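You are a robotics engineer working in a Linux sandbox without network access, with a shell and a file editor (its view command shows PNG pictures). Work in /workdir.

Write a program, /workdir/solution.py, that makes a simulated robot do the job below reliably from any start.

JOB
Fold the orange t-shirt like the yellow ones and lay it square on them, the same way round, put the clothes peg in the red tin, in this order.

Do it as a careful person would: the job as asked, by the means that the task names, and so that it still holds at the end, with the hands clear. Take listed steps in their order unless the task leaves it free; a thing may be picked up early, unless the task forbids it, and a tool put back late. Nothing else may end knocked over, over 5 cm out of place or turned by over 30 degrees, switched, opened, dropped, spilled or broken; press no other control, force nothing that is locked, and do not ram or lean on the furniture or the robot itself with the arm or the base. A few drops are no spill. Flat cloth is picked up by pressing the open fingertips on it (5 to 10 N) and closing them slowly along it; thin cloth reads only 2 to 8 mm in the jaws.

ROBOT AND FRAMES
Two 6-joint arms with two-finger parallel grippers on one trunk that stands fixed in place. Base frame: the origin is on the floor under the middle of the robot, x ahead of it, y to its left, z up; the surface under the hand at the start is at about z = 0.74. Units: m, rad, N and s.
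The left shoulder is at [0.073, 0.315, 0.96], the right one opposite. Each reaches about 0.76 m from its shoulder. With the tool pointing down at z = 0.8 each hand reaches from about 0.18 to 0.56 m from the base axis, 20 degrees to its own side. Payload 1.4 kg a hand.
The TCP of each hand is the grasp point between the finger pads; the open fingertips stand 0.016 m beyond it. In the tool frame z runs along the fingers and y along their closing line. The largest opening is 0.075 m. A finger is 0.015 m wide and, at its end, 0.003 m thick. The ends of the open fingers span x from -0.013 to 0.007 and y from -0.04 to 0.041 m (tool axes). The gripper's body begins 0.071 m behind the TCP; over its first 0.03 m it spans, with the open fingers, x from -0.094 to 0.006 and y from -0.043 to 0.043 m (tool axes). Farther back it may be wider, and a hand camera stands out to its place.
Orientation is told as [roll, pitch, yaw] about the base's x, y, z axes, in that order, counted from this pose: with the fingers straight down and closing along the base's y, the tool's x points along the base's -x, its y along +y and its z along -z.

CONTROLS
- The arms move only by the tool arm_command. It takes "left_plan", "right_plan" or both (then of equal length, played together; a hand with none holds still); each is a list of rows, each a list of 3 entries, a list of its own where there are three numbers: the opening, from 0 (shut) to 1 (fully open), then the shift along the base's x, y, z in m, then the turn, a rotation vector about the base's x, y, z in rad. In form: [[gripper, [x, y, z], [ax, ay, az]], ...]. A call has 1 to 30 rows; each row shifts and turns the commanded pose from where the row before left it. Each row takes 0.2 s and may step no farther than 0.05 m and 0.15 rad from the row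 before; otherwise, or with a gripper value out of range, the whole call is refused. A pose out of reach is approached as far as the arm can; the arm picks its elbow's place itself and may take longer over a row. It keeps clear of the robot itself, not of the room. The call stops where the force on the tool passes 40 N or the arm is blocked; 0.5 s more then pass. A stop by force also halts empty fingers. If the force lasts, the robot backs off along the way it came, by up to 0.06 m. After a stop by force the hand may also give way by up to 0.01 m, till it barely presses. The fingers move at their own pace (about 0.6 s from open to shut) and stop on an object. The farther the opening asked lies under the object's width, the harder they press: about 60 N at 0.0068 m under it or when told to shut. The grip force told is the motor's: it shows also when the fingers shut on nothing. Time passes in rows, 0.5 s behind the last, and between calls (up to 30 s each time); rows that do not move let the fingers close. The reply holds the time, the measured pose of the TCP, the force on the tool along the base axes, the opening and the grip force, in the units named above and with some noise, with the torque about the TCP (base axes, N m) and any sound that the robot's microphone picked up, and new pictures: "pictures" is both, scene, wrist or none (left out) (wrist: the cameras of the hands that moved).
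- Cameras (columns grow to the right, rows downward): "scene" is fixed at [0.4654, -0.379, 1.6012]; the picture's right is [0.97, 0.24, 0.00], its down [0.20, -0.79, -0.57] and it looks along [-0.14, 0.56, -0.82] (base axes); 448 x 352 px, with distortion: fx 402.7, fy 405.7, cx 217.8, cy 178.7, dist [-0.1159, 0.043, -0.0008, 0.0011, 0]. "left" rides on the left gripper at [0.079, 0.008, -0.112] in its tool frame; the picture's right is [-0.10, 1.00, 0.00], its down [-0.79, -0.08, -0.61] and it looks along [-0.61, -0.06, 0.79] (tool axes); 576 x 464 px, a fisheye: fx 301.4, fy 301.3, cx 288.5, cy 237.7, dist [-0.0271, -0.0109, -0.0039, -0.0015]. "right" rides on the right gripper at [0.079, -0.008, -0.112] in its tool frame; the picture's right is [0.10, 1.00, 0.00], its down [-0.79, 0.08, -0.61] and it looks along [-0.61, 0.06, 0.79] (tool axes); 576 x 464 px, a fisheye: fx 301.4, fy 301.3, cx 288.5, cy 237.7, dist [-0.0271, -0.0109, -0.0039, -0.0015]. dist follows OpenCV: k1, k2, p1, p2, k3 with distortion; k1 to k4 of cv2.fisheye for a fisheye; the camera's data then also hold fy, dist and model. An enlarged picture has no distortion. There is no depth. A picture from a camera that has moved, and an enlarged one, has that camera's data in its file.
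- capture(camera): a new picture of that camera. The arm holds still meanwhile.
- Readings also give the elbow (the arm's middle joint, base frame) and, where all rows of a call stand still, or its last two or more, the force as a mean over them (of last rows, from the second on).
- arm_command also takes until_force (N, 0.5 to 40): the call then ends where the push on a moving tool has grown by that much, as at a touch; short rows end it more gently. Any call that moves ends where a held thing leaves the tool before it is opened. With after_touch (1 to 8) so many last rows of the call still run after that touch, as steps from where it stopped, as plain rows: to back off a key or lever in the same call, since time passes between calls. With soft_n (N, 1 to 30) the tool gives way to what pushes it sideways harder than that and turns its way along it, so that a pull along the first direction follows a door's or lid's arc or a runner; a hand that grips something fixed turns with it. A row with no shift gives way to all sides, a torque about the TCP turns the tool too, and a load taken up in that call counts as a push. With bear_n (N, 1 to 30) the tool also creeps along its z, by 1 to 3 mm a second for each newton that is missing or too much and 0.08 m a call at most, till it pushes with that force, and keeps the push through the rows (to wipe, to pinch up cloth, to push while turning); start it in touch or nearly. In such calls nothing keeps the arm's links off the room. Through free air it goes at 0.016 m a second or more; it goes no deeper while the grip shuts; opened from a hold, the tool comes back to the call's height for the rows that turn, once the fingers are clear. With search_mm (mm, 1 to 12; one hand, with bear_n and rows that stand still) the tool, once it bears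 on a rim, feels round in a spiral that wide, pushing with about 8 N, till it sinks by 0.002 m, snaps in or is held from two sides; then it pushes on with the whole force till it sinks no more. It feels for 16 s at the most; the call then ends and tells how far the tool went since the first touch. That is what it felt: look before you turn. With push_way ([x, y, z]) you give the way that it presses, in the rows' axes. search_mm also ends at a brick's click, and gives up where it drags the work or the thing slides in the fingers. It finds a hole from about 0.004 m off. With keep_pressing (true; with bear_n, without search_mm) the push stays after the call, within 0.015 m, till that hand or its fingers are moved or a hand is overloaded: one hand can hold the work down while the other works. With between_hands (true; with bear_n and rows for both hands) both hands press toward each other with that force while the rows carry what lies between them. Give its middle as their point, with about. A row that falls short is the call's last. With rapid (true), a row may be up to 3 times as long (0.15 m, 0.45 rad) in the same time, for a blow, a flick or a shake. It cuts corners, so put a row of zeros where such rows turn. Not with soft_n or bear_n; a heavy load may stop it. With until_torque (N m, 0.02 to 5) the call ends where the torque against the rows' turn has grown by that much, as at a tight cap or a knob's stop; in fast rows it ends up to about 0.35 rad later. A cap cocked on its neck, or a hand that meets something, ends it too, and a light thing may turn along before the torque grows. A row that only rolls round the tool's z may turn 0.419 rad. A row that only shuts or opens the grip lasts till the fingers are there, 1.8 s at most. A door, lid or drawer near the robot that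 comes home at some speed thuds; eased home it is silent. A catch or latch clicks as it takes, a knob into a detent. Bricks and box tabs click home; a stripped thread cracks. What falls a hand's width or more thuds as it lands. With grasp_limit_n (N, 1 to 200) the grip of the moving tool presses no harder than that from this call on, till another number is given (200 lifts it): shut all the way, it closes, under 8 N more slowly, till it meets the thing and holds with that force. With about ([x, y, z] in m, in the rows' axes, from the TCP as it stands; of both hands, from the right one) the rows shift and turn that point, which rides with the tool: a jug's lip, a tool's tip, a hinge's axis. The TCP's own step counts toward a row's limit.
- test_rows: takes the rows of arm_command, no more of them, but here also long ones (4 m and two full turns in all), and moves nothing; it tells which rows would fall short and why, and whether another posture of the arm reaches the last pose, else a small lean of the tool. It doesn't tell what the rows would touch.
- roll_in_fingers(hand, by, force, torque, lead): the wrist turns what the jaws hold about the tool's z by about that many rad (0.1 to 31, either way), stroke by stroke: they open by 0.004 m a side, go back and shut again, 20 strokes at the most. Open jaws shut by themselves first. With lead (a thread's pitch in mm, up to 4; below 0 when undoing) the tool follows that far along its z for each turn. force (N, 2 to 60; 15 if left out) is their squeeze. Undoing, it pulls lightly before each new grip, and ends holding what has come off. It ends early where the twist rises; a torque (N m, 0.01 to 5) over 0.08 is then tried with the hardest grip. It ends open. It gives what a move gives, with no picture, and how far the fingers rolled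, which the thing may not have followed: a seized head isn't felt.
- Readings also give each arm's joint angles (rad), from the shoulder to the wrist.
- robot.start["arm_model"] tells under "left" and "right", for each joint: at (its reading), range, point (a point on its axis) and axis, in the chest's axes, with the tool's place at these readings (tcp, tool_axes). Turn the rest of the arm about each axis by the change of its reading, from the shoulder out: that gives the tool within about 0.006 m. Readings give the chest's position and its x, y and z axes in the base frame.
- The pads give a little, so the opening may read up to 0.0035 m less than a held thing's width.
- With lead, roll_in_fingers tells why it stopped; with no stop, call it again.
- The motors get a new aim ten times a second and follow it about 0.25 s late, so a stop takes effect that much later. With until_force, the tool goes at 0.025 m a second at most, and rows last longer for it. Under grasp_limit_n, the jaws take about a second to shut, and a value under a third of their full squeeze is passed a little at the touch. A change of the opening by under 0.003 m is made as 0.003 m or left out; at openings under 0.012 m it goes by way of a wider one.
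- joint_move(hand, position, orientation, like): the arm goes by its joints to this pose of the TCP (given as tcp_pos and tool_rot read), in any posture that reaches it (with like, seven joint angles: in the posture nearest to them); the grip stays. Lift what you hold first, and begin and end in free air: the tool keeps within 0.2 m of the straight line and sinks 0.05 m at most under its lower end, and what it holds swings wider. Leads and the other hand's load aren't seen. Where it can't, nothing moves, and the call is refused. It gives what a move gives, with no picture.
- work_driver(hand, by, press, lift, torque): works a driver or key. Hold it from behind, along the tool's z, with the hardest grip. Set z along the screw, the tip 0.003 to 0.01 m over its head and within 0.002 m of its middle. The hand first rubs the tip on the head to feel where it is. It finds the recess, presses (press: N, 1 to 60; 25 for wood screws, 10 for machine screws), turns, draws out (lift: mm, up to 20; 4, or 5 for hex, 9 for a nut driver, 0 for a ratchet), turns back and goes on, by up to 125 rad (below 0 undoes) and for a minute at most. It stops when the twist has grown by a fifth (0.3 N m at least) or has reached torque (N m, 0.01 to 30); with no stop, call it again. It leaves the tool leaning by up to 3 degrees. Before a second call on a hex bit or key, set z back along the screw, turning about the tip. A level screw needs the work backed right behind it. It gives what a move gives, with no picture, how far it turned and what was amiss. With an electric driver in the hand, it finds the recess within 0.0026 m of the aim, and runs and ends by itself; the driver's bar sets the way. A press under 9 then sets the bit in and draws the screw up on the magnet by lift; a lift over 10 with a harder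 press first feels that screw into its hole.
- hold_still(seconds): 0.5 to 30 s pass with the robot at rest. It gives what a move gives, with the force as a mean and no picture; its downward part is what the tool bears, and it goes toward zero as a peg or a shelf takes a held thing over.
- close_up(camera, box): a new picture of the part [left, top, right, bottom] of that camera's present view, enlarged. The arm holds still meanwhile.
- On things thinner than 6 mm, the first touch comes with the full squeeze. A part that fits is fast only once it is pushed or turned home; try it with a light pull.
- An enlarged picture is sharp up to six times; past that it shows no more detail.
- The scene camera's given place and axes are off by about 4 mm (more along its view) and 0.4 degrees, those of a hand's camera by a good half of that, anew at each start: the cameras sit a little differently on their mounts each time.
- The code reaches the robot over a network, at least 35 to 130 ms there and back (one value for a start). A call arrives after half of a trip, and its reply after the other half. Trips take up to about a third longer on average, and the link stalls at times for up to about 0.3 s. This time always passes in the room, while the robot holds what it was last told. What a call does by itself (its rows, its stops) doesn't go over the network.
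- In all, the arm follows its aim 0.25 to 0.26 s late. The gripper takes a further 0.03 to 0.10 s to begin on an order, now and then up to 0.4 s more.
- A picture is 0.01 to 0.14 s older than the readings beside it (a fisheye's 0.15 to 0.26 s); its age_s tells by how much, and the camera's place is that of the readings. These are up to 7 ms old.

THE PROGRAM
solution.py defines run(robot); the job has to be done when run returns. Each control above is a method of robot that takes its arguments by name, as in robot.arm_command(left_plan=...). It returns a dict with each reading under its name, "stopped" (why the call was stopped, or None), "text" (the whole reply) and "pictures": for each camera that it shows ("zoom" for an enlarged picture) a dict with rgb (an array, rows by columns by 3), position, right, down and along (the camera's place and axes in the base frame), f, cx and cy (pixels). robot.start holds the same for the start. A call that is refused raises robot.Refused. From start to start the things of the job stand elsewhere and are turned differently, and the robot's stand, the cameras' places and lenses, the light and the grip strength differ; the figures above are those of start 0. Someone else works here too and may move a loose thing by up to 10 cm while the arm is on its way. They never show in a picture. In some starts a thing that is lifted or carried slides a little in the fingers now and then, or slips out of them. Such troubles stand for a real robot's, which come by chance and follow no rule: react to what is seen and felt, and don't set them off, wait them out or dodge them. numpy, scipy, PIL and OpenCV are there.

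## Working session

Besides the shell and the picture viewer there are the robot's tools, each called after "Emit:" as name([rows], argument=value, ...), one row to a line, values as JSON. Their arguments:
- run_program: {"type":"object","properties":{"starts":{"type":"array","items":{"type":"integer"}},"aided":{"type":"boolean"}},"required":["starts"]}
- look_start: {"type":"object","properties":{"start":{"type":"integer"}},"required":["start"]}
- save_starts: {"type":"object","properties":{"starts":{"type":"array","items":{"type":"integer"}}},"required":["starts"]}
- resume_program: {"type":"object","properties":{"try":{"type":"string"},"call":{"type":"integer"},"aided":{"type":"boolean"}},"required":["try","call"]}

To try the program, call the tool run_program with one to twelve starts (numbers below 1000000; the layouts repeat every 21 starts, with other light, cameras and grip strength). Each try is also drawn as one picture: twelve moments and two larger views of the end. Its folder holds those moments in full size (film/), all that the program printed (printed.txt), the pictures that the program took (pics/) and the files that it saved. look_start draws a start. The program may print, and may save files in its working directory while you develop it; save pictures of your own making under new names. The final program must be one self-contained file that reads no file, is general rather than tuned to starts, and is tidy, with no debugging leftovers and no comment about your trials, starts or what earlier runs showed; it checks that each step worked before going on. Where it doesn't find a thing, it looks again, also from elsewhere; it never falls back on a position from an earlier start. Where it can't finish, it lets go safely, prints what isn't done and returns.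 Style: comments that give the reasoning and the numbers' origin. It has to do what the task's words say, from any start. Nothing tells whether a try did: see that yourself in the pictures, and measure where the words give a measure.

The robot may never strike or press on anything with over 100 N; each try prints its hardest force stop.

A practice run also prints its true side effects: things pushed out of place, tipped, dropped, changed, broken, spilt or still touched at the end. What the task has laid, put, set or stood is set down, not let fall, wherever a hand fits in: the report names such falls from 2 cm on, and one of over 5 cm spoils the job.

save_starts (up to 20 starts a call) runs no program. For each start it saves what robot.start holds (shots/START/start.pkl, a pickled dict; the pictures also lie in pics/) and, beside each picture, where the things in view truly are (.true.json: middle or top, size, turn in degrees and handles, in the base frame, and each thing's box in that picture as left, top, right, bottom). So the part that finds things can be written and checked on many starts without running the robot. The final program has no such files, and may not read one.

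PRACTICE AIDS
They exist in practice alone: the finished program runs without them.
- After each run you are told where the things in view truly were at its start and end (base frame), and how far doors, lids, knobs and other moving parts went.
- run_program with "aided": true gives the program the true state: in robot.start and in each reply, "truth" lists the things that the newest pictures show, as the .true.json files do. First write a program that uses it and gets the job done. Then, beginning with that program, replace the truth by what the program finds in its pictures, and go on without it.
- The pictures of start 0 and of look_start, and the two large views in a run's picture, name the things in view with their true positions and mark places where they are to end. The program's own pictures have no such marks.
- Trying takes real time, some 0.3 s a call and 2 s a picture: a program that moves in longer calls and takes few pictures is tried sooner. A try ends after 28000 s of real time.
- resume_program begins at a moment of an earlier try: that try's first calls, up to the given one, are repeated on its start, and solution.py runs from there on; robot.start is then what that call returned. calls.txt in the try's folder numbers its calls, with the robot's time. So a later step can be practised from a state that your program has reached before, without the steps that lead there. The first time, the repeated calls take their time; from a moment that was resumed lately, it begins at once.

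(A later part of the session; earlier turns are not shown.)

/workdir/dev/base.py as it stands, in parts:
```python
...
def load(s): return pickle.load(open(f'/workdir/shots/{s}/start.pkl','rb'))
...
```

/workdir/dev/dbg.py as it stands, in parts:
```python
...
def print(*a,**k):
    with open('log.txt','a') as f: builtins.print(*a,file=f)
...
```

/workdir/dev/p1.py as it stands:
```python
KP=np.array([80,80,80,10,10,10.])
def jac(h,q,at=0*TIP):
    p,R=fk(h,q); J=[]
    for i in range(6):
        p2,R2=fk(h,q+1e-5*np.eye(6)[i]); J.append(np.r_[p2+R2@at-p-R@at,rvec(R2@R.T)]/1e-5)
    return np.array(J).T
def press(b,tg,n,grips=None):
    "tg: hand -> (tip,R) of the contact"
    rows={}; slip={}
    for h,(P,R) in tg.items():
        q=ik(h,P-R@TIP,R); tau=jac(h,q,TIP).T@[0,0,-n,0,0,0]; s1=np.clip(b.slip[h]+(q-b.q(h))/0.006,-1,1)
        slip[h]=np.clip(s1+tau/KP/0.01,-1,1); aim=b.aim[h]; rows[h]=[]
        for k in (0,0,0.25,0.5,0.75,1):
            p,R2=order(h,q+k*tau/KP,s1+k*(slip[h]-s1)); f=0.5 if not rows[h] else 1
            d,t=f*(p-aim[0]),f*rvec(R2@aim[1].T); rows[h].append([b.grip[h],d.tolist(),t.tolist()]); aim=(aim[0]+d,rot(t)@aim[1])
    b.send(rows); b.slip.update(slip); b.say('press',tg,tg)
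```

View /workdir/dev/o436.png

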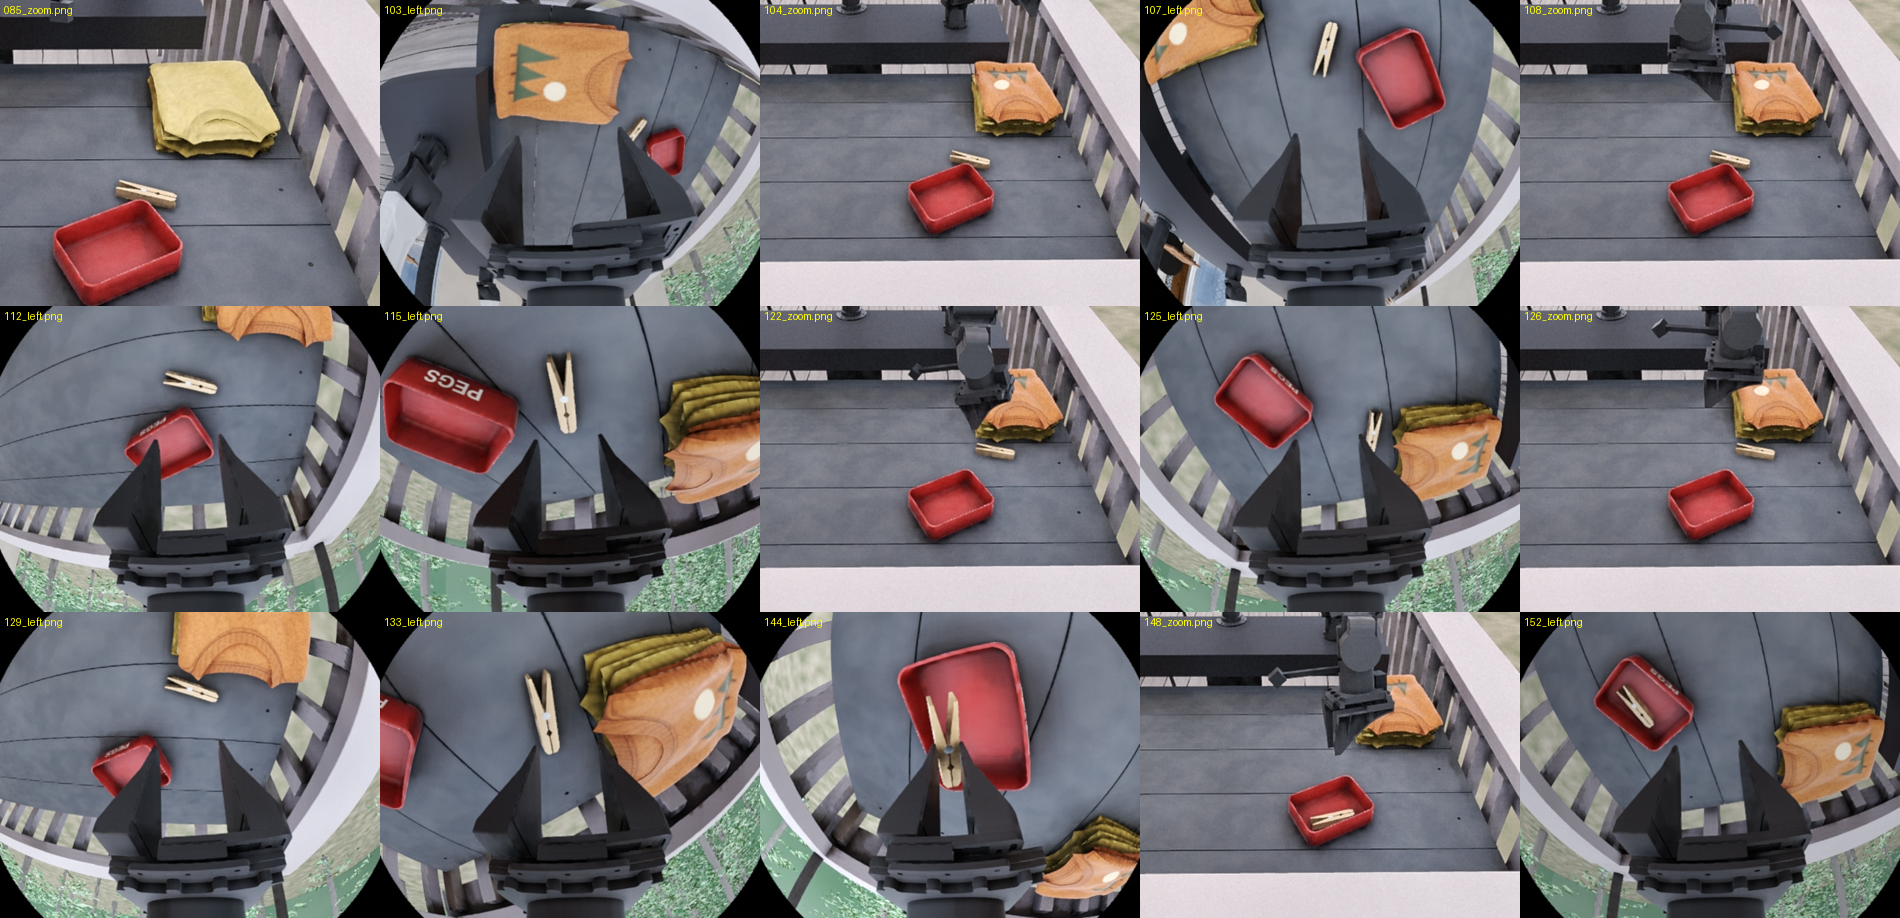

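Emit:
run_program(starts=[444,445,446,447,448,449,450,451,452,453,454,455])

```text
start 444: the program ran to its end; ended at 241 s after 127 calls; force stops 0; side effects: none; picture: runs/039_start444/film.png
truly, at the start (base frame, m): orange t-shirt middle [0.41, -0.187, 0.742], its own corners (two of the hem, then the upper outer ends) [[0.176, -0.024, 0.742], [0.181, -0.357, 0.742], [0.529, -0.437, 0.742], [0.521, 0.067, 0.743]], the middle of its top edge [0.613, -0.184, 0.742], 100% lying open; clothes peg middle [0.474, 0.278, 0.747], turned -90.0 degrees; peg tin top [0.592, 0.255, 0.744], turned -65.0 degrees; folded yellow t-shirt middle [0.292, 0.279, 0.771], turned -79.0 degrees; folded yellow t-shirt middle [0.305, 0.279, 0.75], turned -82.0 degrees
truly, at the end (base frame, m): orange t-shirt middle [0.293, 0.28, 0.796], its own corners (two of the hem, then the upper outer ends) [[0.392, 0.356, 0.791], [0.368, 0.244, 0.79], [0.348, 0.305, 0.79], [0.349, 0.239, 0.809]], the middle of its top edge [0.401, 0.303, 0.783], 28% lying open; clothes peg middle [0.592, 0.252, 0.751], turned -79.0 degrees; peg tin top [0.592, 0.255, 0.744], turned -65.0 degrees; porch post middle [0.24, -0.575, 0.764], turned -90.0 degrees; porch post middle [0.32, -0.575, 0.764], turned -90.0 degrees; gable with a hole middle [0.245, -0.635, 0.777], turned 0.0 degrees; long plain log middle [0.245, -0.695, 0.75], turned 0.0 degrees; chimney middle [0.42, -0.575, 0.759], turned -90.0 degrees; plain gable middle [0.425, -0.635, 0.777], turned 0.0 degrees; long green log middle [0.245, -0.745, 0.75], turned 0.0 degrees; long green log middle [0.425, -0.695, 0.75], turned 0.0 degrees; long plain log middle [0.245, -0.795, 0.75], turned 0.0 degrees; long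 plain log middle [0.425, -0.745, 0.75], turned 0.0 degrees; long plain log middle [0.245, -0.845, 0.75], turned 0.0 degrees; folded yellow t-shirt middle [0.292, 0.279, 0.771], turned -79.0 degrees; long plain log middle [0.425, -0.795, 0.75], turned 0.0 degrees
The shirt is on the pile and the peg is in the tin.

start 445: the program ran to its end; ended at 229 s after 127 calls; force stops 0; side effects: none; picture: runs/039_start445/film.png
truly, at the start (base frame, m): orange t-shirt middle [0.492, -0.098, 0.742], its own corners (two of the hem, then the upper outer ends) [[0.234, 0.025, 0.742], [0.294, -0.303, 0.742], [0.65, -0.326, 0.743], [0.56, 0.171, 0.743]], the middle of its top edge [0.692, -0.062, 0.742], 100% lying open; clothes peg middle [0.515, 0.396, 0.747], turned -73.0 degrees; peg tin top [0.668, 0.339, 0.744], turned -112.0 degrees; folded yellow t-shirt middle [0.336, 0.309, 0.771], turned -88.0 degrees; folded yellow t-shirt middle [0.347, 0.302, 0.75], turned -90.0 degrees; porch post middle [0.29, -0.475, 0.764], turned -90.0 degrees; porch post middle [0.37, -0.475, 0.764], turned -90.0 degrees
truly, at the end (base frame, m): orange t-shirt middle [0.333, 0.305, 0.796], its own corners (two of the hem, then the upper outer ends) [[0.409, 0.323, 0.8], [0.428, 0.298, 0.785], [0.371, 0.363, 0.797], [0.377, 0.243, 0.804]], the middle of its top edge [0.448, 0.298, 0.782], 25% lying open; clothes peg middle [0.694, 0.324, 0.751], turned -111.0 degrees; peg tin top [0.669, 0.339, 0.744], turned -112.0 degrees; gable with a hole middle [0.295, -0.535, 0.777], turned 0.0 degrees; porch post middle [0.29, -0.475, 0.764], turned -90.0 degrees; long plain log middle [0.295, -0.595, 0.75], turned 0.0 degrees; long green log middle [0.295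, -0.645, 0.75], turned 0.0 degrees; porch post middle [0.37, -0.475, 0.764], turned -90.0 degrees; long plain log middle [0.295, -0.695, 0.75], turned 0.0 degrees; long plain log middle [0.295, -0.745, 0.75], turned 0.0 degrees; plain gable middle [0.475, -0.535, 0.777], turned 0.0 degrees; chimney middle [0.47, -0.475, 0.759], turned -90.0 degrees; long green log middle [0.475, -0.595, 0.75], turned 0.0 degrees; long plain log middle [0.475, -0.645, 0.75], turned 0.0 degrees; folded yellow t-shirt middle [0.336, 0.309, 0.771], turned -88.0 degrees; long plain log middle [0.475, -0.695, 0.75], turned 0.0 degrees
The shirt is on the pile and the peg is in the tin.

start 446: the program ran to its end; ended at 212 s after 111 calls; force stops 0; side effects: none; picture: runs/039_start446/film.png
truly, at the start (base frame, m): orange t-shirt middle [0.446, -0.208, 0.742], its own corners (two of the hem, then the upper outer ends) [[0.185, -0.092, 0.742], [0.253, -0.418, 0.742], [0.61, -0.431, 0.743], [0.507, 0.063, 0.743]], the middle of its top edge [0.645, -0.166, 0.742], 100% lying open; clothes peg middle [0.502, 0.163, 0.747], turned -103.0 degrees; peg tin top [0.635, 0.218, 0.744], turned -68.0 degrees; folded yellow t-shirt middle [0.286, 0.307, 0.771], turned -95.0 degrees; folded yellow t-shirt middle [0.295, 0.294, 0.75], turned -98.0 degrees
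truly, at the end (base frame, m): orange t-shirt middle [0.288, 0.304, 0.794], its own corners (two of the hem, then the upper outer ends) [[0.395, 0.38, 0.791], [0.395, 0.28, 0.786], [0.33, 0.322, 0.786], [0.324, 0.236, 0.805]], the middle of its top edge [0.4, 0.283, 0.788], 28% lying open; clothes peg middle [0.639, 0.224, 0.751], turned -84.0 degrees; peg tin top [0.635, 0.218, 0.744], turned -68.0 degrees; porch post middle [0.24, -0.575, 0.764], turned -90.0 degrees; porch post middle [0.32, -0.575, 0.764], turned -90.0 degrees; gable with a hole middle [0.245, -0.635, 0.777], turned 0.0 degrees; chimney middle [0.42, -0.575, 0.759], turned -90.0 degrees; long plain log middle [0.245, -0.695, 0.75], turned 0.0 degrees; plain gable middle [0.425, -0.635, 0.777], turned 0.0 degrees; long green log middle [0.245, -0.745, 0.75], turned 0.0 degrees; long green log middle [0.425, -0.695, 0.75], turned 0.0 degrees; long plain log middle [0.245, -0.795, 0.75], turned 0.0 degrees; long plain log middle [0.425, -0.745, 0.75], turned 0.0 degrees; folded yellow t-shirt middle [0.286, 0.307, 0.771], turned -95.0 degrees; folded yellow t-shirt middle [0.295, 0.294, 0.75], turned -98.0 degrees; long plain log middle [0.245, -0.845, 0.75], turned 0.0 degrees
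The shirt is on the pile and the peg is in the tin.

start 447: the program ran to its end; ended at 208 s after 110 calls; force stops 0; side effects: none; picture: runs/039_start447/film.png
truly, at the start (base frame, m): orange t-shirt middle [0.45, -0.177, 0.742], its own corners (two of the hem, then the upper outer ends) [[0.209, -0.025, 0.742], [0.229, -0.357, 0.742], [0.58, -0.421, 0.743], [0.549, 0.082, 0.743]], the middle of its top edge [0.653, -0.164, 0.742], 100% lying open; clothes peg middle [0.486, 0.206, 0.747], turned -89.0 degrees; peg tin top [0.637, 0.212, 0.744], turned -99.0 degrees; folded yellow t-shirt middle [0.305, 0.282, 0.771], turned -82.0 degrees; folded yellow t-shirt middle [0.319, 0.281, 0.75], turned -84.0 degrees
truly, at the end (base frame, m): orange t-shirt middle [0.302, 0.28, 0.797], its own corners (two of the hem, then the upper outer ends) [[0.374, 0.309, 0.793], [0.398, 0.279, 0.787], [0.345, 0.294, 0.789], [0.369, 0.236, 0.805]], the middle of its top edge [0.416, 0.284, 0.783], 26% lying open; clothes peg middle [0.66, 0.2, 0.751], turned -102.0 degrees; peg tin top [0.637, 0.212, 0.744], turned -99.0 degrees; porch post middle [0.24, -0.575, 0.764], turned -90.0 degrees; porch post middle [0.32, -0.575, 0.764], turned -90.0 degrees; gable with a hole middle [0.245, -0.635, 0.777], turned 0.0 degrees; long plain log middle [0.245, -0.695, 0.75], turned 0.0 degrees; chimney middle [0.42, -0.575, 0.759], turned -90.0 degrees; plain gable middle [0.425, -0.635, 0.777], turned 0.0 degrees; long green log middle [0.245, -0.745, 0.75], turned 0.0 degrees; long green log middle [0.425, -0.695, 0.75], turned 0.0 degrees; long plain log middle [0.245, -0.795, 0.75], turned 0.0 degrees; long plain log middle [0.425, -0.745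, 0.75], turned 0.0 degrees; long plain log middle [0.245, -0.845, 0.75], turned 0.0 degrees; folded yellow t-shirt middle [0.305, 0.282, 0.771], turned -82.0 degrees; long plain log middle [0.425, -0.795, 0.75], turned 0.0 degrees
The shirt is on the pile and the peg is in the tin.

start 448: the program ran to its end; ended at 242 s after 129 calls; force stops 0; side effects: none; picture: runs/039_start448/film.png
truly, at the start (base frame, m): orange t-shirt middle [0.46, -0.157, 0.742], its own corners (two of the hem, then the upper outer ends) [[0.235, 0.017, 0.742], [0.223, -0.315, 0.742], [0.566, -0.413, 0.743], [0.583, 0.091, 0.742]], the middle of its top edge [0.663, -0.164, 0.742], 100% lying open; clothes peg middle [0.524, 0.334, 0.747], turned -87.0 degrees; peg tin top [0.736, 0.279, 0.744], turned -86.0 degrees; folded yellow t-shirt middle [0.356, 0.293, 0.771], turned -84.0 degrees; folded yellow t-shirt middle [0.369, 0.291, 0.75], turned -86.0 degrees
truly, at the end (base frame, m): orange t-shirt middle [0.353, 0.295, 0.797], its own corners (two of the hem, then the upper outer ends) [[0.429, 0.321, 0.799], [0.449, 0.296, 0.789], [0.4, 0.311, 0.788], [0.397, 0.231, 0.805]], the middle of its top edge [0.46, 0.308, 0.783], 25% lying open; clothes peg middle [0.758, 0.282, 0.751], turned -79.0 degrees; peg tin top [0.736, 0.279, 0.744], turned -86.0 degrees; porch post middle [0.29, -0.525, 0.764], turned -90.0 degrees; gable with a hole middle [0.295, -0.585, 0.777], turned 0.0 degrees; porch post middle [0.37, -0.525, 0.764], turned -90.0 degrees; long plain log middle [0.295, -0.645, 0.75], turned 0.0 degrees; long green log middle [0.295, -0.695, 0.75], turned 0.0 degrees; chimney middle [0.47, -0.525, 0.759], turned -90.0 degrees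; long plain log middle [0.295, -0.745, 0.75], turned 0.0 degrees; plain gable middle [0.475, -0.585, 0.777], turned 0.0 degrees; long plain log middle [0.295, -0.795, 0.75], turned 0.0 degrees; long plain log middle [0.475, -0.695, 0.75], turned 0.0 degrees; folded yellow t-shirt middle [0.356, 0.293, 0.771], turned -84.0 degrees; long plain log middle [0.475, -0.745, 0.75], turned 0.0 degrees; folded yellow t-shirt middle [0.369, 0.291, 0.75], turned -86.0 degrees
The shirt is on the pile and the peg is in the tin.

start 449: the program ran to its end; ended at 217 s after 109 calls; force stops 0; side effects: none; picture: runs/039_start449/film.png
truly, at the start (base frame, m): orange t-shirt middle [0.458, -0.14, 0.742], its own corners (two of the hem, then the upper outer ends) [[0.218, 0.014, 0.742], [0.236, -0.318, 0.742], [0.586, -0.386, 0.743], [0.559, 0.118, 0.743]], the middle of its top edge [0.661, -0.129, 0.742], 100% lying open; clothes peg middle [0.554, 0.269, 0.747], turned -76.0 degrees; peg tin top [0.667, 0.286, 0.744], turned -72.0 degrees; folded yellow t-shirt middle [0.347, 0.293, 0.771], turned -92.0 degrees; folded yellow t-shirt middle [0.357, 0.283, 0.75], turned -94.0 degrees
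truly, at the end (base frame, m): orange t-shirt middle [0.34, 0.288, 0.795], its own corners (two of the hem, then the upper outer ends) [[0.441, 0.328, 0.787], [0.407, 0.26, 0.79], [0.407, 0.339, 0.8], [0.392, 0.228, 0.805]], the middle of its top edge [0.46, 0.294, 0.782], 28% lying open; clothes peg middle [0.667, 0.284, 0.751], turned -84.0 degrees; peg tin top [0.667, 0.286, 0.744], turned -72.0 degrees; porch post middle [0.29, -0.525, 0.764], turned -90.0 degrees; gable with a hole middle [0.295, -0.585, 0.777], turned 0.0 degrees; porch post middle [0.37, -0.525, 0.764], turned -90.0 degrees; long plain log middle [0.295, -0.645, 0.75], turned 0.0 degrees; long green log middle [0.295, -0.695, 0.75], turned 0.0 degrees; long plain log middle [0.295, -0.745, 0.75], turned 0.0 degrees; chimney middle [0.47, -0.525, 0.759], turned -90.0 degrees; plain gable middle [0.475, -0.585, 0.777], turned 0.0 degrees; long plain log middle [0.295, -0.795, 0.75], turned 0.0 degrees; long plain log middle [0.475, -0.695, 0.75], turned 0.0 degrees; folded yellow t-shirt middle [0.347, 0.293, 0.771], turned -92.0 degrees; long plain log middle [0.475, -0.745, 0.75], turned 0.0 degrees; folded yellow t-shirt middle [0.357, 0.283, 0.75], turned -94.0 degrees
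The shirt is on the pile and the peg is in the tin.

start 450: the program ran to its end; ended at 236 s after 121 calls; force stops 0; side effects: none; picture: runs/039_start450/film.png
truly, at the start (base frame, m): orange t-shirt middle [0.428, -0.172, 0.742], its own corners (two of the hem, then the upper outer ends) [[0.189, -0.017, 0.742], [0.205, -0.349, 0.742], [0.554, -0.418, 0.743], [0.53, 0.086, 0.743]], the middle of its top edge [0.631, -0.162, 0.742], 100% lying open; clothes peg middle [0.514, 0.224, 0.747], turned -95.0 degrees; peg tin top [0.643, 0.215, 0.744], turned -57.0 degrees; folded yellow t-shirt middle [0.304, 0.319, 0.771], turned -83.0 degrees; folded yellow t-shirt middle [0.317, 0.317, 0.75], turned -86.0 degrees; red tin middle [0.643, 0.215, 0.76], turned -57.0 degrees
truly, at the end (base frame, m): orange t-shirt middle [0.3, 0.322, 0.797], its own corners (two of the hem, then the upper outer ends) [[0.396, 0.362, 0.786], [0.364, 0.311, 0.795], [0.35, 0.323, 0.802], [0.354, 0.274, 0.808]], the middle of its top edge [0.41, 0.352, 0.785], 27% lying open; clothes peg middle [0.645, 0.213, 0.751], turned -82.0 degrees; peg tin top [0.643, 0.215, 0.744], turned -57.0 degrees; porch post middle [0.24, -0.525, 0.764], turned -90.0 degrees; gable with a hole middle [0.245, -0.585, 0.777], turned 0.0 degrees; porch post middle [0.32, -0.525, 0.764], turned -90.0 degrees; long plain log middle [0.245, -0.645, 0.75], turned 0.0 degrees; long green log middle [0.245, -0.695, 0.75], turned 0.0 degrees; chimney middle [0.42, -0.525, 0.759], turned -90.0 degrees; plain gable middle [0.425, -0.585, 0.777], turned 0.0 degrees; long plain log middle [0.245, -0.745, 0.75], turned 0.0 degrees; long green log middle [0.425, -0.645, 0.75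], turned 0.0 degrees; long plain log middle [0.245, -0.795, 0.75], turned 0.0 degrees; long plain log middle [0.425, -0.695, 0.75], turned 0.0 degrees; folded yellow t-shirt middle [0.304, 0.319, 0.771], turned -83.0 degrees; folded yellow t-shirt middle [0.317, 0.317, 0.75], turned -86.0 degrees
The shirt is on the pile and the peg is in the tin.

start 451: the program ran to its end; ended at 215 s after 110 calls; force stops 0; side effects: none; picture: runs/039_start451/film.png
truly, at the start (base frame, m): orange t-shirt middle [0.43, -0.207, 0.742], its own corners (two of the hem, then the upper outer ends) [[0.182, -0.066, 0.742], [0.218, -0.397, 0.742], [0.571, -0.446, 0.743], [0.517, 0.056, 0.743]], the middle of its top edge [0.632, -0.186, 0.742], 100% lying open; clothes peg middle [0.485, 0.236, 0.747], turned -95.0 degrees; peg tin top [0.586, 0.319, 0.744], turned -68.0 degrees; folded yellow t-shirt middle [0.291, 0.293, 0.771], turned -96.0 degrees; folded yellow t-shirt middle [0.3, 0.279, 0.75], turned -98.0 degrees; red tin middle [0.586, 0.319, 0.76], turned -68.0 degrees
truly, at the end (base frame, m): orange t-shirt middle [0.286, 0.3, 0.796], its own corners (two of the hem, then the upper outer ends) [[0.387, 0.35, 0.788], [0.369, 0.263, 0.792], [0.339, 0.302, 0.788], [0.323, 0.245, 0.799]], the middle of its top edge [0.4, 0.301, 0.783], 27% lying open; clothes peg middle [0.593, 0.327, 0.751], turned -77.0 degrees; peg tin top [0.586, 0.319, 0.744], turned -68.0 degrees; porch post middle [0.24, -0.575, 0.764], turned -90.0 degrees; gable with a hole middle [0.245, -0.635, 0.777], turned 0.0 degrees; porch post middle [0.32, -0.575, 0.764], turned -90.0 degrees; long plain log middle [0.245, -0.695, 0.75], turned 0.0 degrees;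 chimney middle [0.42, -0.575, 0.759], turned -90.0 degrees; long green log middle [0.245, -0.745, 0.75], turned 0.0 degrees; plain gable middle [0.425, -0.635, 0.777], turned 0.0 degrees; long plain log middle [0.245, -0.795, 0.75], turned 0.0 degrees; long green log middle [0.425, -0.695, 0.75], turned 0.0 degrees; folded yellow t-shirt middle [0.291, 0.293, 0.771], turned -96.0 degrees; long plain log middle [0.425, -0.745, 0.75], turned 0.0 degrees; long plain log middle [0.245, -0.845, 0.75], turned 0.0 degrees; folded yellow t-shirt middle [0.3, 0.279, 0.75], turned -98.0 degrees
The shirt is on the pile and the peg is in the tin.

start 452: the program ran to its end; ended at 204 s after 109 calls; force stops 0; side effects: none; picture: runs/039_start452/film.png
truly, at the start (base frame, m): orange t-shirt middle [0.503, -0.158, 0.742], its own corners (two of the hem, then the upper outer ends) [[0.224, -0.1, 0.742], [0.358, -0.404, 0.742], [0.709, -0.343, 0.743], [0.506, 0.119, 0.743]], the middle of its top edge [0.688, -0.077, 0.742], 100% lying open; clothes peg middle [0.539, 0.258, 0.747], turned -83.0 degrees; peg tin top [0.679, 0.31, 0.744], turned -94.0 degrees; folded yellow t-shirt middle [0.314, 0.307, 0.771], turned -93.0 degrees; folded yellow t-shirt middle [0.324, 0.296, 0.75], turned -95.0 degrees
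truly, at the end (base frame, m): orange t-shirt middle [0.307, 0.307, 0.797], its own corners (two of the hem, then the upper outer ends) [[0.373, 0.314, 0.793], [0.373, 0.292, 0.789], [0.355, 0.316, 0.795], [0.371, 0.259, 0.802]], the middle of its top edge [0.425, 0.306, 0.783], 28% lying open; clothes peg middle [0.692, 0.309, 0.751], turned -93.0 degrees; peg tin top [0.679, 0.31, 0.744], turned -94.0 degrees; porch post middle [0.29, -0.525, 0.764], turned -90.0 degrees; gable with a hole middle [0.295, -0.585, 0.777], turned 0.0 degrees; porch post middle [0.37, -0.525, 0.764], turned -90.0 degrees; long plain log middle [0.295, -0.645, 0.75], turned 0.0 degrees; long green log middle [0.295, -0.695, 0.75], turned 0.0 degrees; long plain log middle [0.295, -0.745, 0.75], turned 0.0 degrees; chimney middle [0.47, -0.525, 0.759], turned -90.0 degrees; plain gable middle [0.475, -0.585, 0.777], turned 0.0 degrees; long plain log middle [0.295, -0.795, 0.75], turned 0.0 degrees; long green log middle [0.475, -0.645, 0.75], turned 0.0 degrees; folded yellow t-shirt middle [0.314, 0.307, 0.771], turned -93.0 degrees; long plain log middle [0.475, -0.695, 0.75], turned 0.0 degrees; folded yellow t-shirt middle [0.324, 0.296, 0.75], turned -95.0 degrees
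The shirt is on the pile and the peg is in the tin.

start 453: the program ran to its end; ended at 224 s after 110 calls; force stops 0; side effects: none; picture: runs/039_start453/film.png
truly, at the start (base frame, m): orange t-shirt middle [0.423, -0.221, 0.742], its own corners (two of the hem, then the upper outer ends) [[0.193, -0.053, 0.742], [0.19, -0.385, 0.742], [0.536, -0.474, 0.743], [0.54, 0.03, 0.743]], the middle of its top edge [0.626, -0.223, 0.742], 100% lying open; clothes peg middle [0.519, 0.378, 0.747], turned -135.0 degrees; peg tin top [0.628, 0.169, 0.744], turned -65.0 degrees; folded yellow t-shirt middle [0.285, 0.295, 0.771], turned -89.0 degrees; folded yellow t-shirt middle [0.295, 0.287, 0.75], turned -92.0 degrees; red tin middle [0.628, 0.169, 0.76], turned -65.0 degrees
truly, at the end (base frame, m): orange t-shirt middle [0.285, 0.292, 0.796], its own corners (two of the hem, then the upper outer ends) [[0.376, 0.326, 0.789], [0.368, 0.258, 0.786], [0.333, 0.331, 0.792], [0.346, 0.249, 0.807]], the middle of its top edge [0.398, 0.304, 0.782], 27% lying open; clothes peg middle [0.635, 0.167, 0.751], turned -93.0 degrees; peg tin top [0.628, 0.169, 0.744], turned -65.0 degrees; porch post middle [0.24, -0.575, 0.764], turned -90.0 degrees; gable with a hole middle [0.245, -0.635, 0.777], turned 0.0 degrees; porch post middle [0.32, -0.575, 0.764], turned -90.0 degrees; long plain log middle [0.245, -0.695, 0.75], turned 0.0 degrees; chimney middle [0.42, -0.575, 0.759], turned -90.0 degrees; long green log middle [0.245, -0.745, 0.75], turned 0.0 degrees; plain gable middle [0.425, -0.635, 0.777], turned 0.0 degrees; long plain log middle [0.245, -0.795, 0.75], turned 0.0 degrees; long green log middle [0.425, -0.695, 0.75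], turned 0.0 degrees; folded yellow t-shirt middle [0.285, 0.295, 0.771], turned -89.0 degrees; long plain log middle [0.425, -0.745, 0.75], turned 0.0 degrees; long plain log middle [0.245, -0.845, 0.75], turned 0.0 degrees; folded yellow t-shirt middle [0.295, 0.287, 0.75], turned -92.0 degrees
The shirt is on the pile and the peg is in the tin.

start 454: the program ran to its end; ended at 210 s after 109 calls; force stops 0; side effects: none; picture: runs/039_start454/film.png
truly, at the start (base frame, m): orange t-shirt middle [0.562, -0.14, 0.742], its own corners (two of the hem, then the upper outer ends) [[0.348, 0.049, 0.742], [0.315, -0.283, 0.742], [0.652, -0.402, 0.743], [0.701, 0.1, 0.743]], the middle of its top edge [0.764, -0.159, 0.742], 100% lying open; clothes peg middle [0.548, 0.263, 0.747], turned -92.0 degrees; peg tin top [0.697, 0.346, 0.744], turned -128.0 degrees; folded yellow t-shirt middle [0.364, 0.279, 0.771], turned -85.0 degrees; folded yellow t-shirt middle [0.377, 0.275, 0.75], turned -88.0 degrees
truly, at the end (base frame, m): orange t-shirt middle [0.364, 0.273, 0.796], its own corners (two of the hem, then the upper outer ends) [[0.444, 0.297, 0.795], [0.446, 0.272, 0.792], [0.416, 0.297, 0.798], [0.426, 0.218, 0.802]], the middle of its top edge [0.478, 0.285, 0.781], 26% lying open; clothes peg middle [0.693, 0.344, 0.751], turned -91.0 degrees; peg tin top [0.697, 0.346, 0.744], turned -128.0 degrees; porch post middle [0.34, -0.525, 0.764], turned -90.0 degrees; gable with a hole middle [0.345, -0.585, 0.777], turned 0.0 degrees; long plain log middle [0.345, -0.645, 0.75], turned 0.0 degrees; porch post middle [0.42, -0.525, 0.764], turned -90.0 degrees; long green log middle [0.345, -0.695, 0.75], turned 0.0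 degrees; long plain log middle [0.345, -0.745, 0.75], turned 0.0 degrees; chimney middle [0.52, -0.525, 0.759], turned -90.0 degrees; plain gable middle [0.525, -0.585, 0.777], turned 0.0 degrees; long plain log middle [0.345, -0.795, 0.75], turned 0.0 degrees; long plain log middle [0.525, -0.695, 0.75], turned 0.0 degrees; folded yellow t-shirt middle [0.364, 0.279, 0.771], turned -85.0 degrees; long plain log middle [0.525, -0.745, 0.75], turned 0.0 degrees; folded yellow t-shirt middle [0.377, 0.275, 0.75], turned -88.0 degrees
The shirt is on the pile and the peg is in the tin.

start 455: the program ran to its end; ended at 213 s after 108 calls; force stops 0; side effects: none; picture: runs/039_start455/film.png
truly, at the start (base frame, m): orange t-shirt middle [0.44, -0.134, 0.742], its own corners (two of the hem, then the upper outer ends) [[0.183, -0.01, 0.742], [0.241, -0.338, 0.742], [0.597, -0.362, 0.743], [0.509, 0.134, 0.743]], the middle of its top edge [0.64, -0.099, 0.742], 100% lying open; clothes peg middle [0.482, 0.249, 0.747], turned -134.0 degrees; peg tin top [0.688, 0.339, 0.744], turned -56.0 degrees; folded yellow t-shirt middle [0.278, 0.315, 0.771], turned -79.0 degrees; folded yellow t-shirt middle [0.292, 0.315, 0.75], turned -81.0 degrees; red tin middle [0.688, 0.339, 0.76], turned -56.0 degrees
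truly, at the end (base frame, m): orange t-shirt middle [0.295, 0.316, 0.795], its own corners (two of the hem, then the upper outer ends) [[0.394, 0.38, 0.787], [0.397, 0.328, 0.786], [0.345, 0.332, 0.795], [0.338, 0.256, 0.804]], the middle of its top edge [0.403, 0.331, 0.786], 25% lying open; clothes peg middle [0.687, 0.339, 0.751], turned -76.0 degrees; peg tin top [0.688, 0.339, 0.744], turned -56.0 degrees; gable with a hole middle [0.245, -0.535, 0.777], turned 0.0 degrees; porch post middle [0.24, -0.475, 0.764], turned -90.0 degrees; porch post middle [0.32, -0.475, 0.764], turned -90.0 degrees; long plain log middle [0.245, -0.595, 0.75], turned 0.0 degrees; long green log middle [0.245, -0.645, 0.75], turned 0.0 degrees; long plain log middle [0.245, -0.695, 0.75], turned 0.0 degrees; plain gable middle [0.425, -0.535, 0.777], turned 0.0 degrees; chimney middle [0.42, -0.475, 0.759], turned -90.0 degrees; long green log middle [0.425, -0.595, 0.75], turned 0.0 degrees; long plain log middle [0.245, -0.745, 0.75], turned 0.0 degrees; long plain log middle [0.425, -0.645, 0.75], turned 0.0 degrees; long plain log middle [0.425, -0.695, 0.75], turned 0.0 degrees; folded yellow t-shirt middle [0.278, 0.315, 0.771], turned -79.0 degrees
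The shirt is on the pile and the peg is in the tin.
```

```bash
cd /workdir/dev/fin; python3 p1.py 039 2>&1 | tail -14; python3 - <<'E'
import numpy as np
D={444:([0.293,0.28],[0.401,0.303],[0.292,0.279],-79),
445:([0.333,0.305],[0.448,0.298],[0.336,0.309],-88),
446:([0.288,0.304],[0.4,0.283],[0.286,0.307],-95),
447:([0.302,0.28],[0.416,0.284],[0.305,0.282],-82),
448:([0.353,0.295],[0.46,0.308],[0.356,0.293],-84),
449:([0.34,0.288],[0.46,0.294],[0.347,0.293],-92),
450:([0.3,0.322],[0.41,0.352],[0.304,0.319],-83),
451:([0.286,0.3],[0.4,0.301],[0.291,0.293],-96),
452:([0.307,0.307],[0.425,0.306],[0.314,0.307],-93),
453:([0.285,0.292],[0.398,0.304],[0.285,0.295],-89),
454:([0.364,0.273],[0.478,0.285],[0.364,0.279],-85),
455:([0.295,0.316],[0.403,0.331],[0.278,0.315],-79)}
R=[]
for k,(m,n,p,y) in D.items():
    a=np.radians(y+90);u=np.array([np.cos(a),np.sin(a)]);v=np.array([-u[1],u[0]])
    m=np.array(m)-p;n=np.array(n)-p
    r=[m@u*1e3,m@v*1e3,n@u*1e3,n@v*1e3,(n-m)@v*1e3];R.append(r)
    print(k,'centre u %5.0f v %5.0f | neck u %5.0f v %5.0f | neck-centre v %5.0f'%tuple(r))
R=np.array(R);print(R.mean(0).round(1),R.std(0).round(1))
E
```

```text
444 u  -103  122 len  225 | v  -101   90 width  191 | far  -104   91 near   -86   90 | sun  -27 | cam shift 7
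445 u  -109  114 len  223 | v   -92   81 width  173 | far   -94   78 near   -85   82 | sun  -43 | cam shift 3
446 u  -102  120 len  222 | v   -96  107 width  203 | far   -95  109 near   -96   87 | sun  -43 | cam shift 24
447 u  -106  115 len  221 | v   -91   81 width  172 | far   -87   82 near   -90   80 | sun  -46 | cam shift 6
448 u  -107  111 len  218 | v   -80   87 width  167 | far   -82   88 near   -78   87 | sun  -29 | cam shift 8
449 u  -117  114 len  231 | v   -96   89 width  185 | far   -96   91 near   -87   83 | sun  -27 | cam shift 3
450 u  -103  121 len  224 | v   -87  103 width  190 | far   -85  105 near   -83   90 | sun  -20 | cam shift 10
451 u  -113  116 len  229 | v   -85  102 width  187 | far   -84  104 near   -85   90 | sun  -17 | cam shift 9
452 u  -113  109 len  222 | v   -88   95 width  183 | far   -86   96 near   -87   82 | sun  -32 | cam shift 6
453 u  -106  114 len  220 | v   -94   98 width  192 | far   -96  100 near   -86   82 | sun  -26 | cam shift 7
454 u  -105  112 len  217 | v   -90   84 width  174 | far   -90   86 near   -90   76 | sun  -33 | cam shift 14
455 u   -89  132 len  221 | v   -88   82 width  170 | far   -86   83 near   -91   80 | sun  -35 | cam shift 13
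444 centre u     1 v     1 | neck u   112 v     3 | neck-centre v     2
445 centre u    -3 v    -4 | neck u   112 v   -15 | neck-centre v   -11
446 centre u     2 v    -3 | neck u   116 v   -14 | neck-centre v   -11
447 centre u    -3 v    -2 | neck u   110 v   -13 | neck-centre v   -12
448 centre u    -3 v     2 | neck u   105 v     4 | neck-centre v     2
449 centre u    -7 v    -5 | neck u   113 v     5 | neck-centre v    10
450 centre u    -4 v     3 | neck u   109 v    20 | neck-centre v    16
451 centre u    -6 v     6 | neck u   108 v    19 | neck-centre v    13
452 centre u    -7 v    -0 | neck u   111 v     5 | neck-centre v     5
453 centre u    -0 v    -3 | neck u   113 v     7 | neck-centre v    10
454 centre u    -1 v    -6 | neck u   114 v    -4 | neck-centre v     2
455 centre u    17 v    -2 | neck u   126 v    -8 | neck-centre v    -6
[ -1.   -1.  112.3   0.7   1.7] [ 6.1  3.5  4.9 11.4  9.4]
```

View /workdir/dev/o.png

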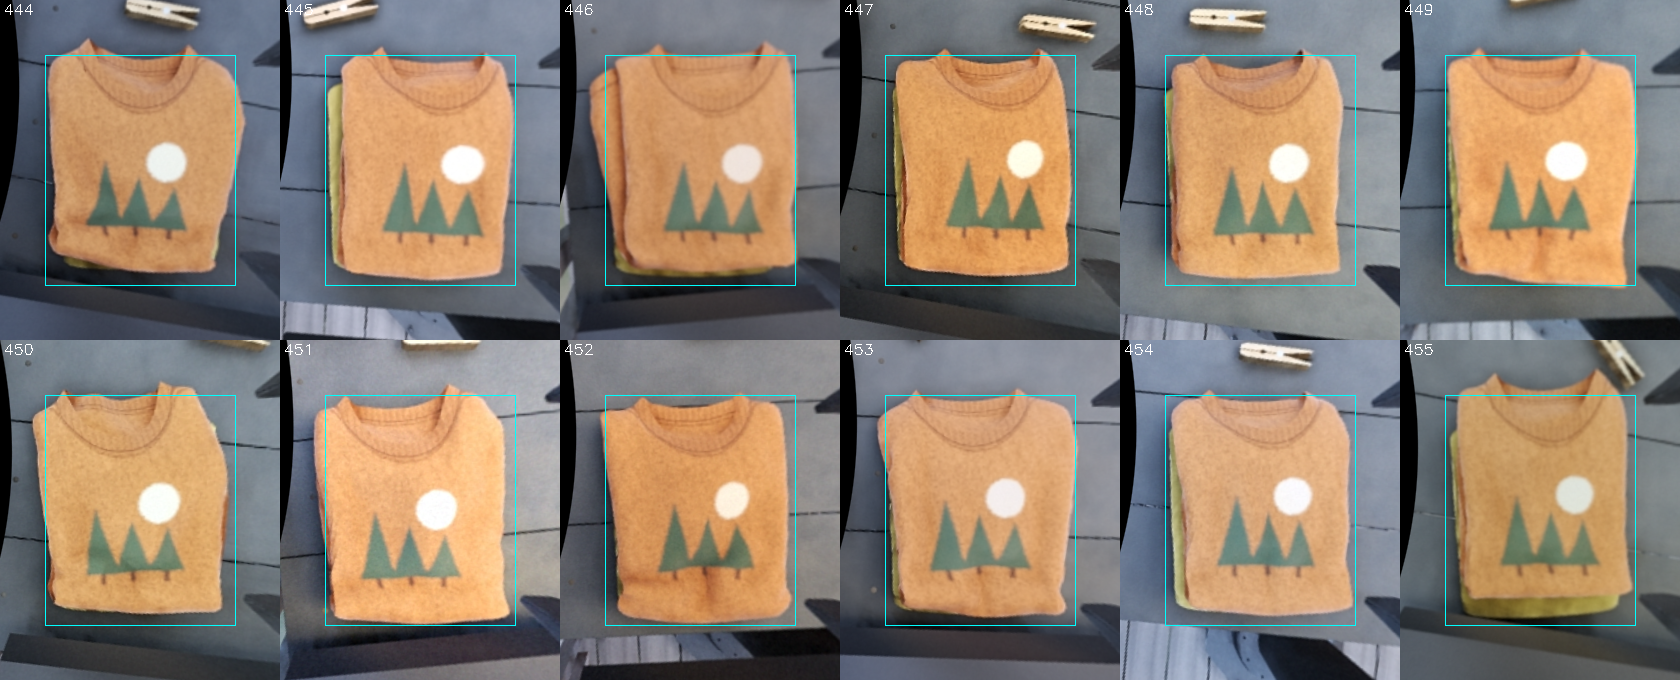

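```bash
cd /workdir/dev/fin; cat w1.py; cat q4.py; python3 - <<'E'
import pickle,glob
d=sorted(glob.glob('/workdir/runs/036_start*'))[0]
for t in pickle.load(open(d+'/truth1.pkl','rb')) if True else []:
    s=str(t)
    if 'shirt' in s: print(s[:900])
E
```

```text
# ---- development wrapper
import builtins, pickle, inspect
KEPT = {}
def log(*a):
    with open('log.txt', 'a') as f: builtins.print(*a, file=f)
Frame.__repr__ = lambda s: f'F({s.origin[0]:.3f},{s.origin[1]:.3f},{np.degrees(s.angle):.1f})'
Fit.__repr__ = lambda s: f'{s.frame} m={s.misfit:.2f}'
def _where(): return [f'{f.function}:{f.lineno}' for f in inspect.stack()[2:] if f.function not in ('send','follow','move','<genexpr>','move_both','jaws','press','look_from','inner')][0]
_send = Rig.send
def send(s, rows, drag=None, **k):
    try: return _send(s, rows, drag, **k)
    finally:
        L = s.reply
        log(f"{L['time']:5.1f}", _where(), *[f"{h[0]}{(s.pose(h)[0]*1e3).round().astype(int).tolist()} r{np.degrees(L[h+'_tool_rot']).round().astype(int).tolist()} F{L[h+'_wrist_force'][2]} w{L[h+'_width']*1e3:.1f}".replace(', ', ',') for h in rows], L['stopped'] or '', *[f'!! {k[-20:]}: {v}' for k, v in L.items() if 'out of reach' in k or 'sound' in k])
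Rig.send = send
def _spy(name, keep=False, show=lambda r: r):
    f = globals()[name]
    def inner(*a, **k):
        r = f(*a, **k); log('  ', name, show(r))
        if keep: KEPT.setdefault(name, []).append((a, r)); pickle.dump([(n, [[{'frame': (x.origin, x.angle)} if isinstance(x, Frame) else x for x in a if isinstance(x, (dict, Frame))] for a, r in v]) for n, v in KEPT.items()], open('kept.pkl', 'wb'))
        return r
    globals()[name] = inner
for n in ('fit_shirt', 'fit_pile', 'plate_overlap'): _spy(n)
for n in ('fit_strip', 'lies_square', 'peg_in_tin', 'tin_is_there', 'fit_peg', 'fit_tin'): _spy(n, True)
_spy('solve_errors', show=lambda r: r and (r[1], [np.degrees(c[:6]).round(1).tolist() for c in r[0].values()]))
_spy('plan_release', show=lambda r: r[0].round(3))
_match = match
def match(*a, **k):
    r = _match(*a, **k)
    if k.get('pull'): log('   match', a[2], r)
    return r
_run = run
def run(robot):
    pickle.dump(robot.start.get('truth'), open('truth0.pkl', 'wb'))
    _run(robot)
    pickle.dump(robot.capture(camera='scene').get('truth'), open('truth1.pkl', 'wb'))
import sys,pickle,glob,re,os; sys.path.insert(0,'..')
from base import loadpic,save
from final import *
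def sunpos(pic,F,h,us,vs,ulim):
    rgb,u,v=plan_view(pic,F,h,us,vs,0.001); hue,sat,light,glare=tones(pic,rgb); m=largest(orange(hue,sat,light,glare))
    s0=np.median(sat[m]); sun=largest(m&(sat<0.55*s0)&(light>0.9*np.median(light[m]))&(u>ulim[0])&(u<ulim[1]))
    return m,u,v,sun
if __name__=='__main__':
  for r in sys.argv[1:]:
    for d in sorted(glob.glob(f'/workdir/runs/{r}_start*')):
        K=dict(pickle.load(open(d+'/kept.pkl','rb'))); pic=K['fit_strip'][0][0]
        var=pickle.load(open(d+'/ex.pkl','rb'))['var'] if os.path.exists(d+'/ex.pkl') else '-'
        m,u,v,sun=sunpos(pic,BENCH,0.008,(-0.08,0.48),(-0.26,0.08),(0.22,0.37))
        def e(x): i=int((x+0.08)*1e3); return v[i][m[i]].max()*1e3,v[i][m[i]].min()*1e3
        su,sv=u[sun].mean(),v[sun].mean()*1e3
        a=K['lies_square'][0]; M,U,V,S=sunpos(a[0],Frame(*a[1]['frame']),0.06,(-0.17,0.17),(-0.17,0.17),(-0.05,0.07)); far=M&(U>0); pv=V[S].mean()*1e3
        L,R=e(su+0.03)
        print(r,d[-3:],var,'hem %4.0f %4.0f'%e(0.01),' mid %4.0f %4.0f'%e(0.19),' sh %4.0f %4.0f'%(L,R),' sun %4.0f %4.0f'%(su*1e3,sv),' sunL %4.0f sunR %4.0f'%(L-sv,sv-R),' | packet L %4.0f R %4.0f w %4.0f sunL %4.0f sunR %4.0f'%(V[far].max()*1e3,V[far].min()*1e3,np.ptp(V[far])*1e3,V[far].max()*1e3-pv,pv-V[far].min()*1e3))
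{'name': 'orange t-shirt', 'centre': [0.298, 0.361, 0.797], 'corners': [[0.372, 0.48, 0.781], [0.189, 0.421, 0.806], [0.21, 0.26, 0.798], [0.42, 0.295, 0.785]], 'top_z': 0.82, 'own_corners': [[0.37, 0.38, 0.799], [0.375, 0.372, 0.787], [0.342, 0.392, 0.803], [0.383, 0.341, 0.799]], 'lies_open': 0.27, 'neck': [0.409, 0.371, 0.783]}
{'name': 'folded yellow t-shirt', 'centre': [0.304, 0.364, 0.771], 'size': [0.189, 0.229, 0.021], 'yaw': -80.0, 'tilt': 0, 'foot_top_z': [0.761, 0.782]}
{'name': 'folded yellow t-shirt', 'centre': [0.318, 0.364, 0.75], 'size': [0.189, 0.229, 0.021], 'yaw': -83.0, 'tilt': 0, 'foot_top_z': [0.738, 0.762]}
```

```bash
cd /workdir/dev/fin; python3 p1.py 037; python3 q4.py 036 2>&1 | cut -c1-220; python3 q4.py 035 2>&1 | cut -c1-220
```

```text
420 u  -115  108 len  223 | v   -86   89 width  175 | far   -86   85 near   -79   90 | sun  -37 | cam shift 7
421 u  -108  114 len  222 | v   -93   88 width  181 | far   -92   90 near   -91   83 | sun  -39 | cam shift 7
422 u  -105  117 len  222 | v  -103   92 width  195 | far  -105   87 near   -87   92 | sun  -45 | cam shift 17
423 u  -108  122 len  230 | v  -112   83 width  195 | far  -114   85 near   -98   80 | sun  -48 | cam shift 14
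424 u  -109  115 len  224 | v   -89   97 width  186 | far   -91   98 near   -82   84 | sun  -32 | cam shift 8
425 u   -97  121 len  218 | v   -96   97 width  193 | far   -95   98 near  -100   77 | sun  -28 | cam shift 20
426 u  -104  147 len  251 | v  -105   92 width  197 | far  -105   93 near   -97   82 | sun  -39 | cam shift 10
427 u  -109  112 len  221 | v   -91   89 width  180 | far   -92   85 near   -86   88 | sun  -39 | cam shift 5
428 u  -114  109 len  223 | v   -96   78 width  174 | far   -94   80 near   -96   76 | sun  -49 | cam shift 16
429 u  -109  111 len  220 | v   -97   97 width  194 | far   -99   99 near   -81   96 | sun  -33 | cam shift 14
430 u  -115  110 len  225 | v   -88  101 width  189 | far   -88  103 near   -86   95 | sun  -32 | cam shift 30
431 u  -110  114 len  224 | v   -89   91 width  180 | far   -91   93 near   -86   77 | sun  -31 | cam shift 8
036 399 - hem   16 -148  mid   17 -151  sh   23 -147  sun  304  -88  sunL  111 sunR   59  | packet L  101 R  -90 w  191 sunL  137 sunR   54
036 402 - hem   21 -153  mid   21 -152  sh   27 -151  sun  307  -88  sunL  115 sunR   63  | packet L   94 R -104 w  198 sunL  127 sunR   71
036 404 - hem   29 -150  mid   26 -149  sh   29 -147  sun  310  -90  sunL  119 sunR   57  | packet L   90 R -107 w  197 sunL  133 sunR   64
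036 407 - hem   14 -159  mid   16 -153  sh   23 -147  sun  307  -90  sunL  113 sunR   57  | packet L   96 R  -86 w  182 sunL  128 sunR   54
036 408 - hem   15 -157  mid   16 -155  sh   21 -153  sun  309  -94  sunL  115 sunR   59  | packet L   99 R  -89 w  188 sunL  129 sunR   59
036 409 - hem   21 -155  mid   20 -157  sh   25 -155  sun  308  -90  sunL  115 sunR   65  | packet L  102 R  -96 w  198 sunL  128 sunR   70
036 410 - hem   20 -150  mid   21 -148  sh   23 -142  sun  307  -89  sunL  112 sunR   53  | packet L   87 R  -88 w  175 sunL  128 sunR   47
036 411 - hem   18 -153  mid   17 -157  sh   25 -156  sun  305  -92  sunL  117 sunR   64  | packet L  107 R  -87 w  194 sunL  132 sunR   62
036 412 - hem   22 -154  mid   25 -149  sh   29 -140  sun  312  -80  sunL  109 sunR   60  | packet L   85 R  -94 w  179 sunL  120 sunR   59
036 415 - hem   13 -151  mid   17 -151  sh   21 -142  sun  304  -91  sunL  112 sunR   51  | packet L   99 R  -74 w  173 sunL  121 sunR   52
036 417 - hem   14 -160  mid   15 -151  sh   21 -143  sun  306  -95  sunL  116 sunR   48  | packet L   89 R  -86 w  175 sunL  125 sunR   50
036 418 - hem   22 -163  mid   30 -148  sh   39 -136  sun  304  -83  sunL  122 sunR   53  | packet L   93 R  -89 w  182 sunL  130 sunR   52
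035 378 - hem   19 -146  mid   25 -147  sh   32 -137  sun  312  -80  sunL  112 sunR   57  | packet L  100 R  -96 w  196 sunL  137 sunR   59
035 379 - hem   23 -160  mid   20 -150  sh   24 -145  sun  309  -85  sunL  109 sunR   60  | packet L   97 R  -85 w  182 sunL  124 sunR   58
035 380 - hem   17 -153  mid   19 -145  sh   26 -137  sun  303  -89  sunL  115 sunR   48  | packet L   86 R  -85 w  171 sunL  121 sunR   50
035 382 - hem   14 -156  mid   13 -157  sh   18 -151  sun  299  -94  sunL  112 sunR   57  | packet L  102 R  -82 w  184 sunL  129 sunR   55
035 384 - hem   26 -149  mid   24 -147  sh   32 -145  sun  306  -86  sunL  118 sunR   59  | packet L   96 R  -89 w  185 sunL  132 sunR   53
035 385 - hem   14 -161  mid   15 -155  sh   17 -141  sun  310  -92  sunL  109 sunR   49  | packet L  101 R  -80 w  181 sunL  129 sunR   52
035 391 - hem   18 -151  mid   20 -145  sh   27 -140  sun  300  -86  sunL  113 sunR   54  | packet L   82 R  -99 w  181 sunL  125 sunR   56
035 392 - hem   17 -155  mid   19 -150  sh   25 -146  sun  304  -90  sunL  115 sunR   56  | packet L  105 R  -86 w  191 sunL  140 sunR   51
035 393 - hem   11 -161  mid   15 -156  sh   24 -143  sun  308  -88  sunL  112 sunR   55  | packet L  109 R  -80 w  189 sunL  134 sunR   55
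035 394 - hem   15 -150  mid   19 -144  sh   23 -138  sun  304  -90  sunL  113 sunR   48  | packet L  101 R  -81 w  182 sunL  130 sunR   52
035 395 - hem   17 -149  mid   21 -149  sh   25 -144  sun  306  -87  sunL  112 sunR   57  | packet L   99 R  -96 w  195 sunL  130 sunR   65
035 398 - hem   14 -153  mid   22 -148  sh   30 -140  sun  310  -86  sunL  116 sunR   54  | packet L  102 R  -80 w  182 sunL  132 sunR   50
```

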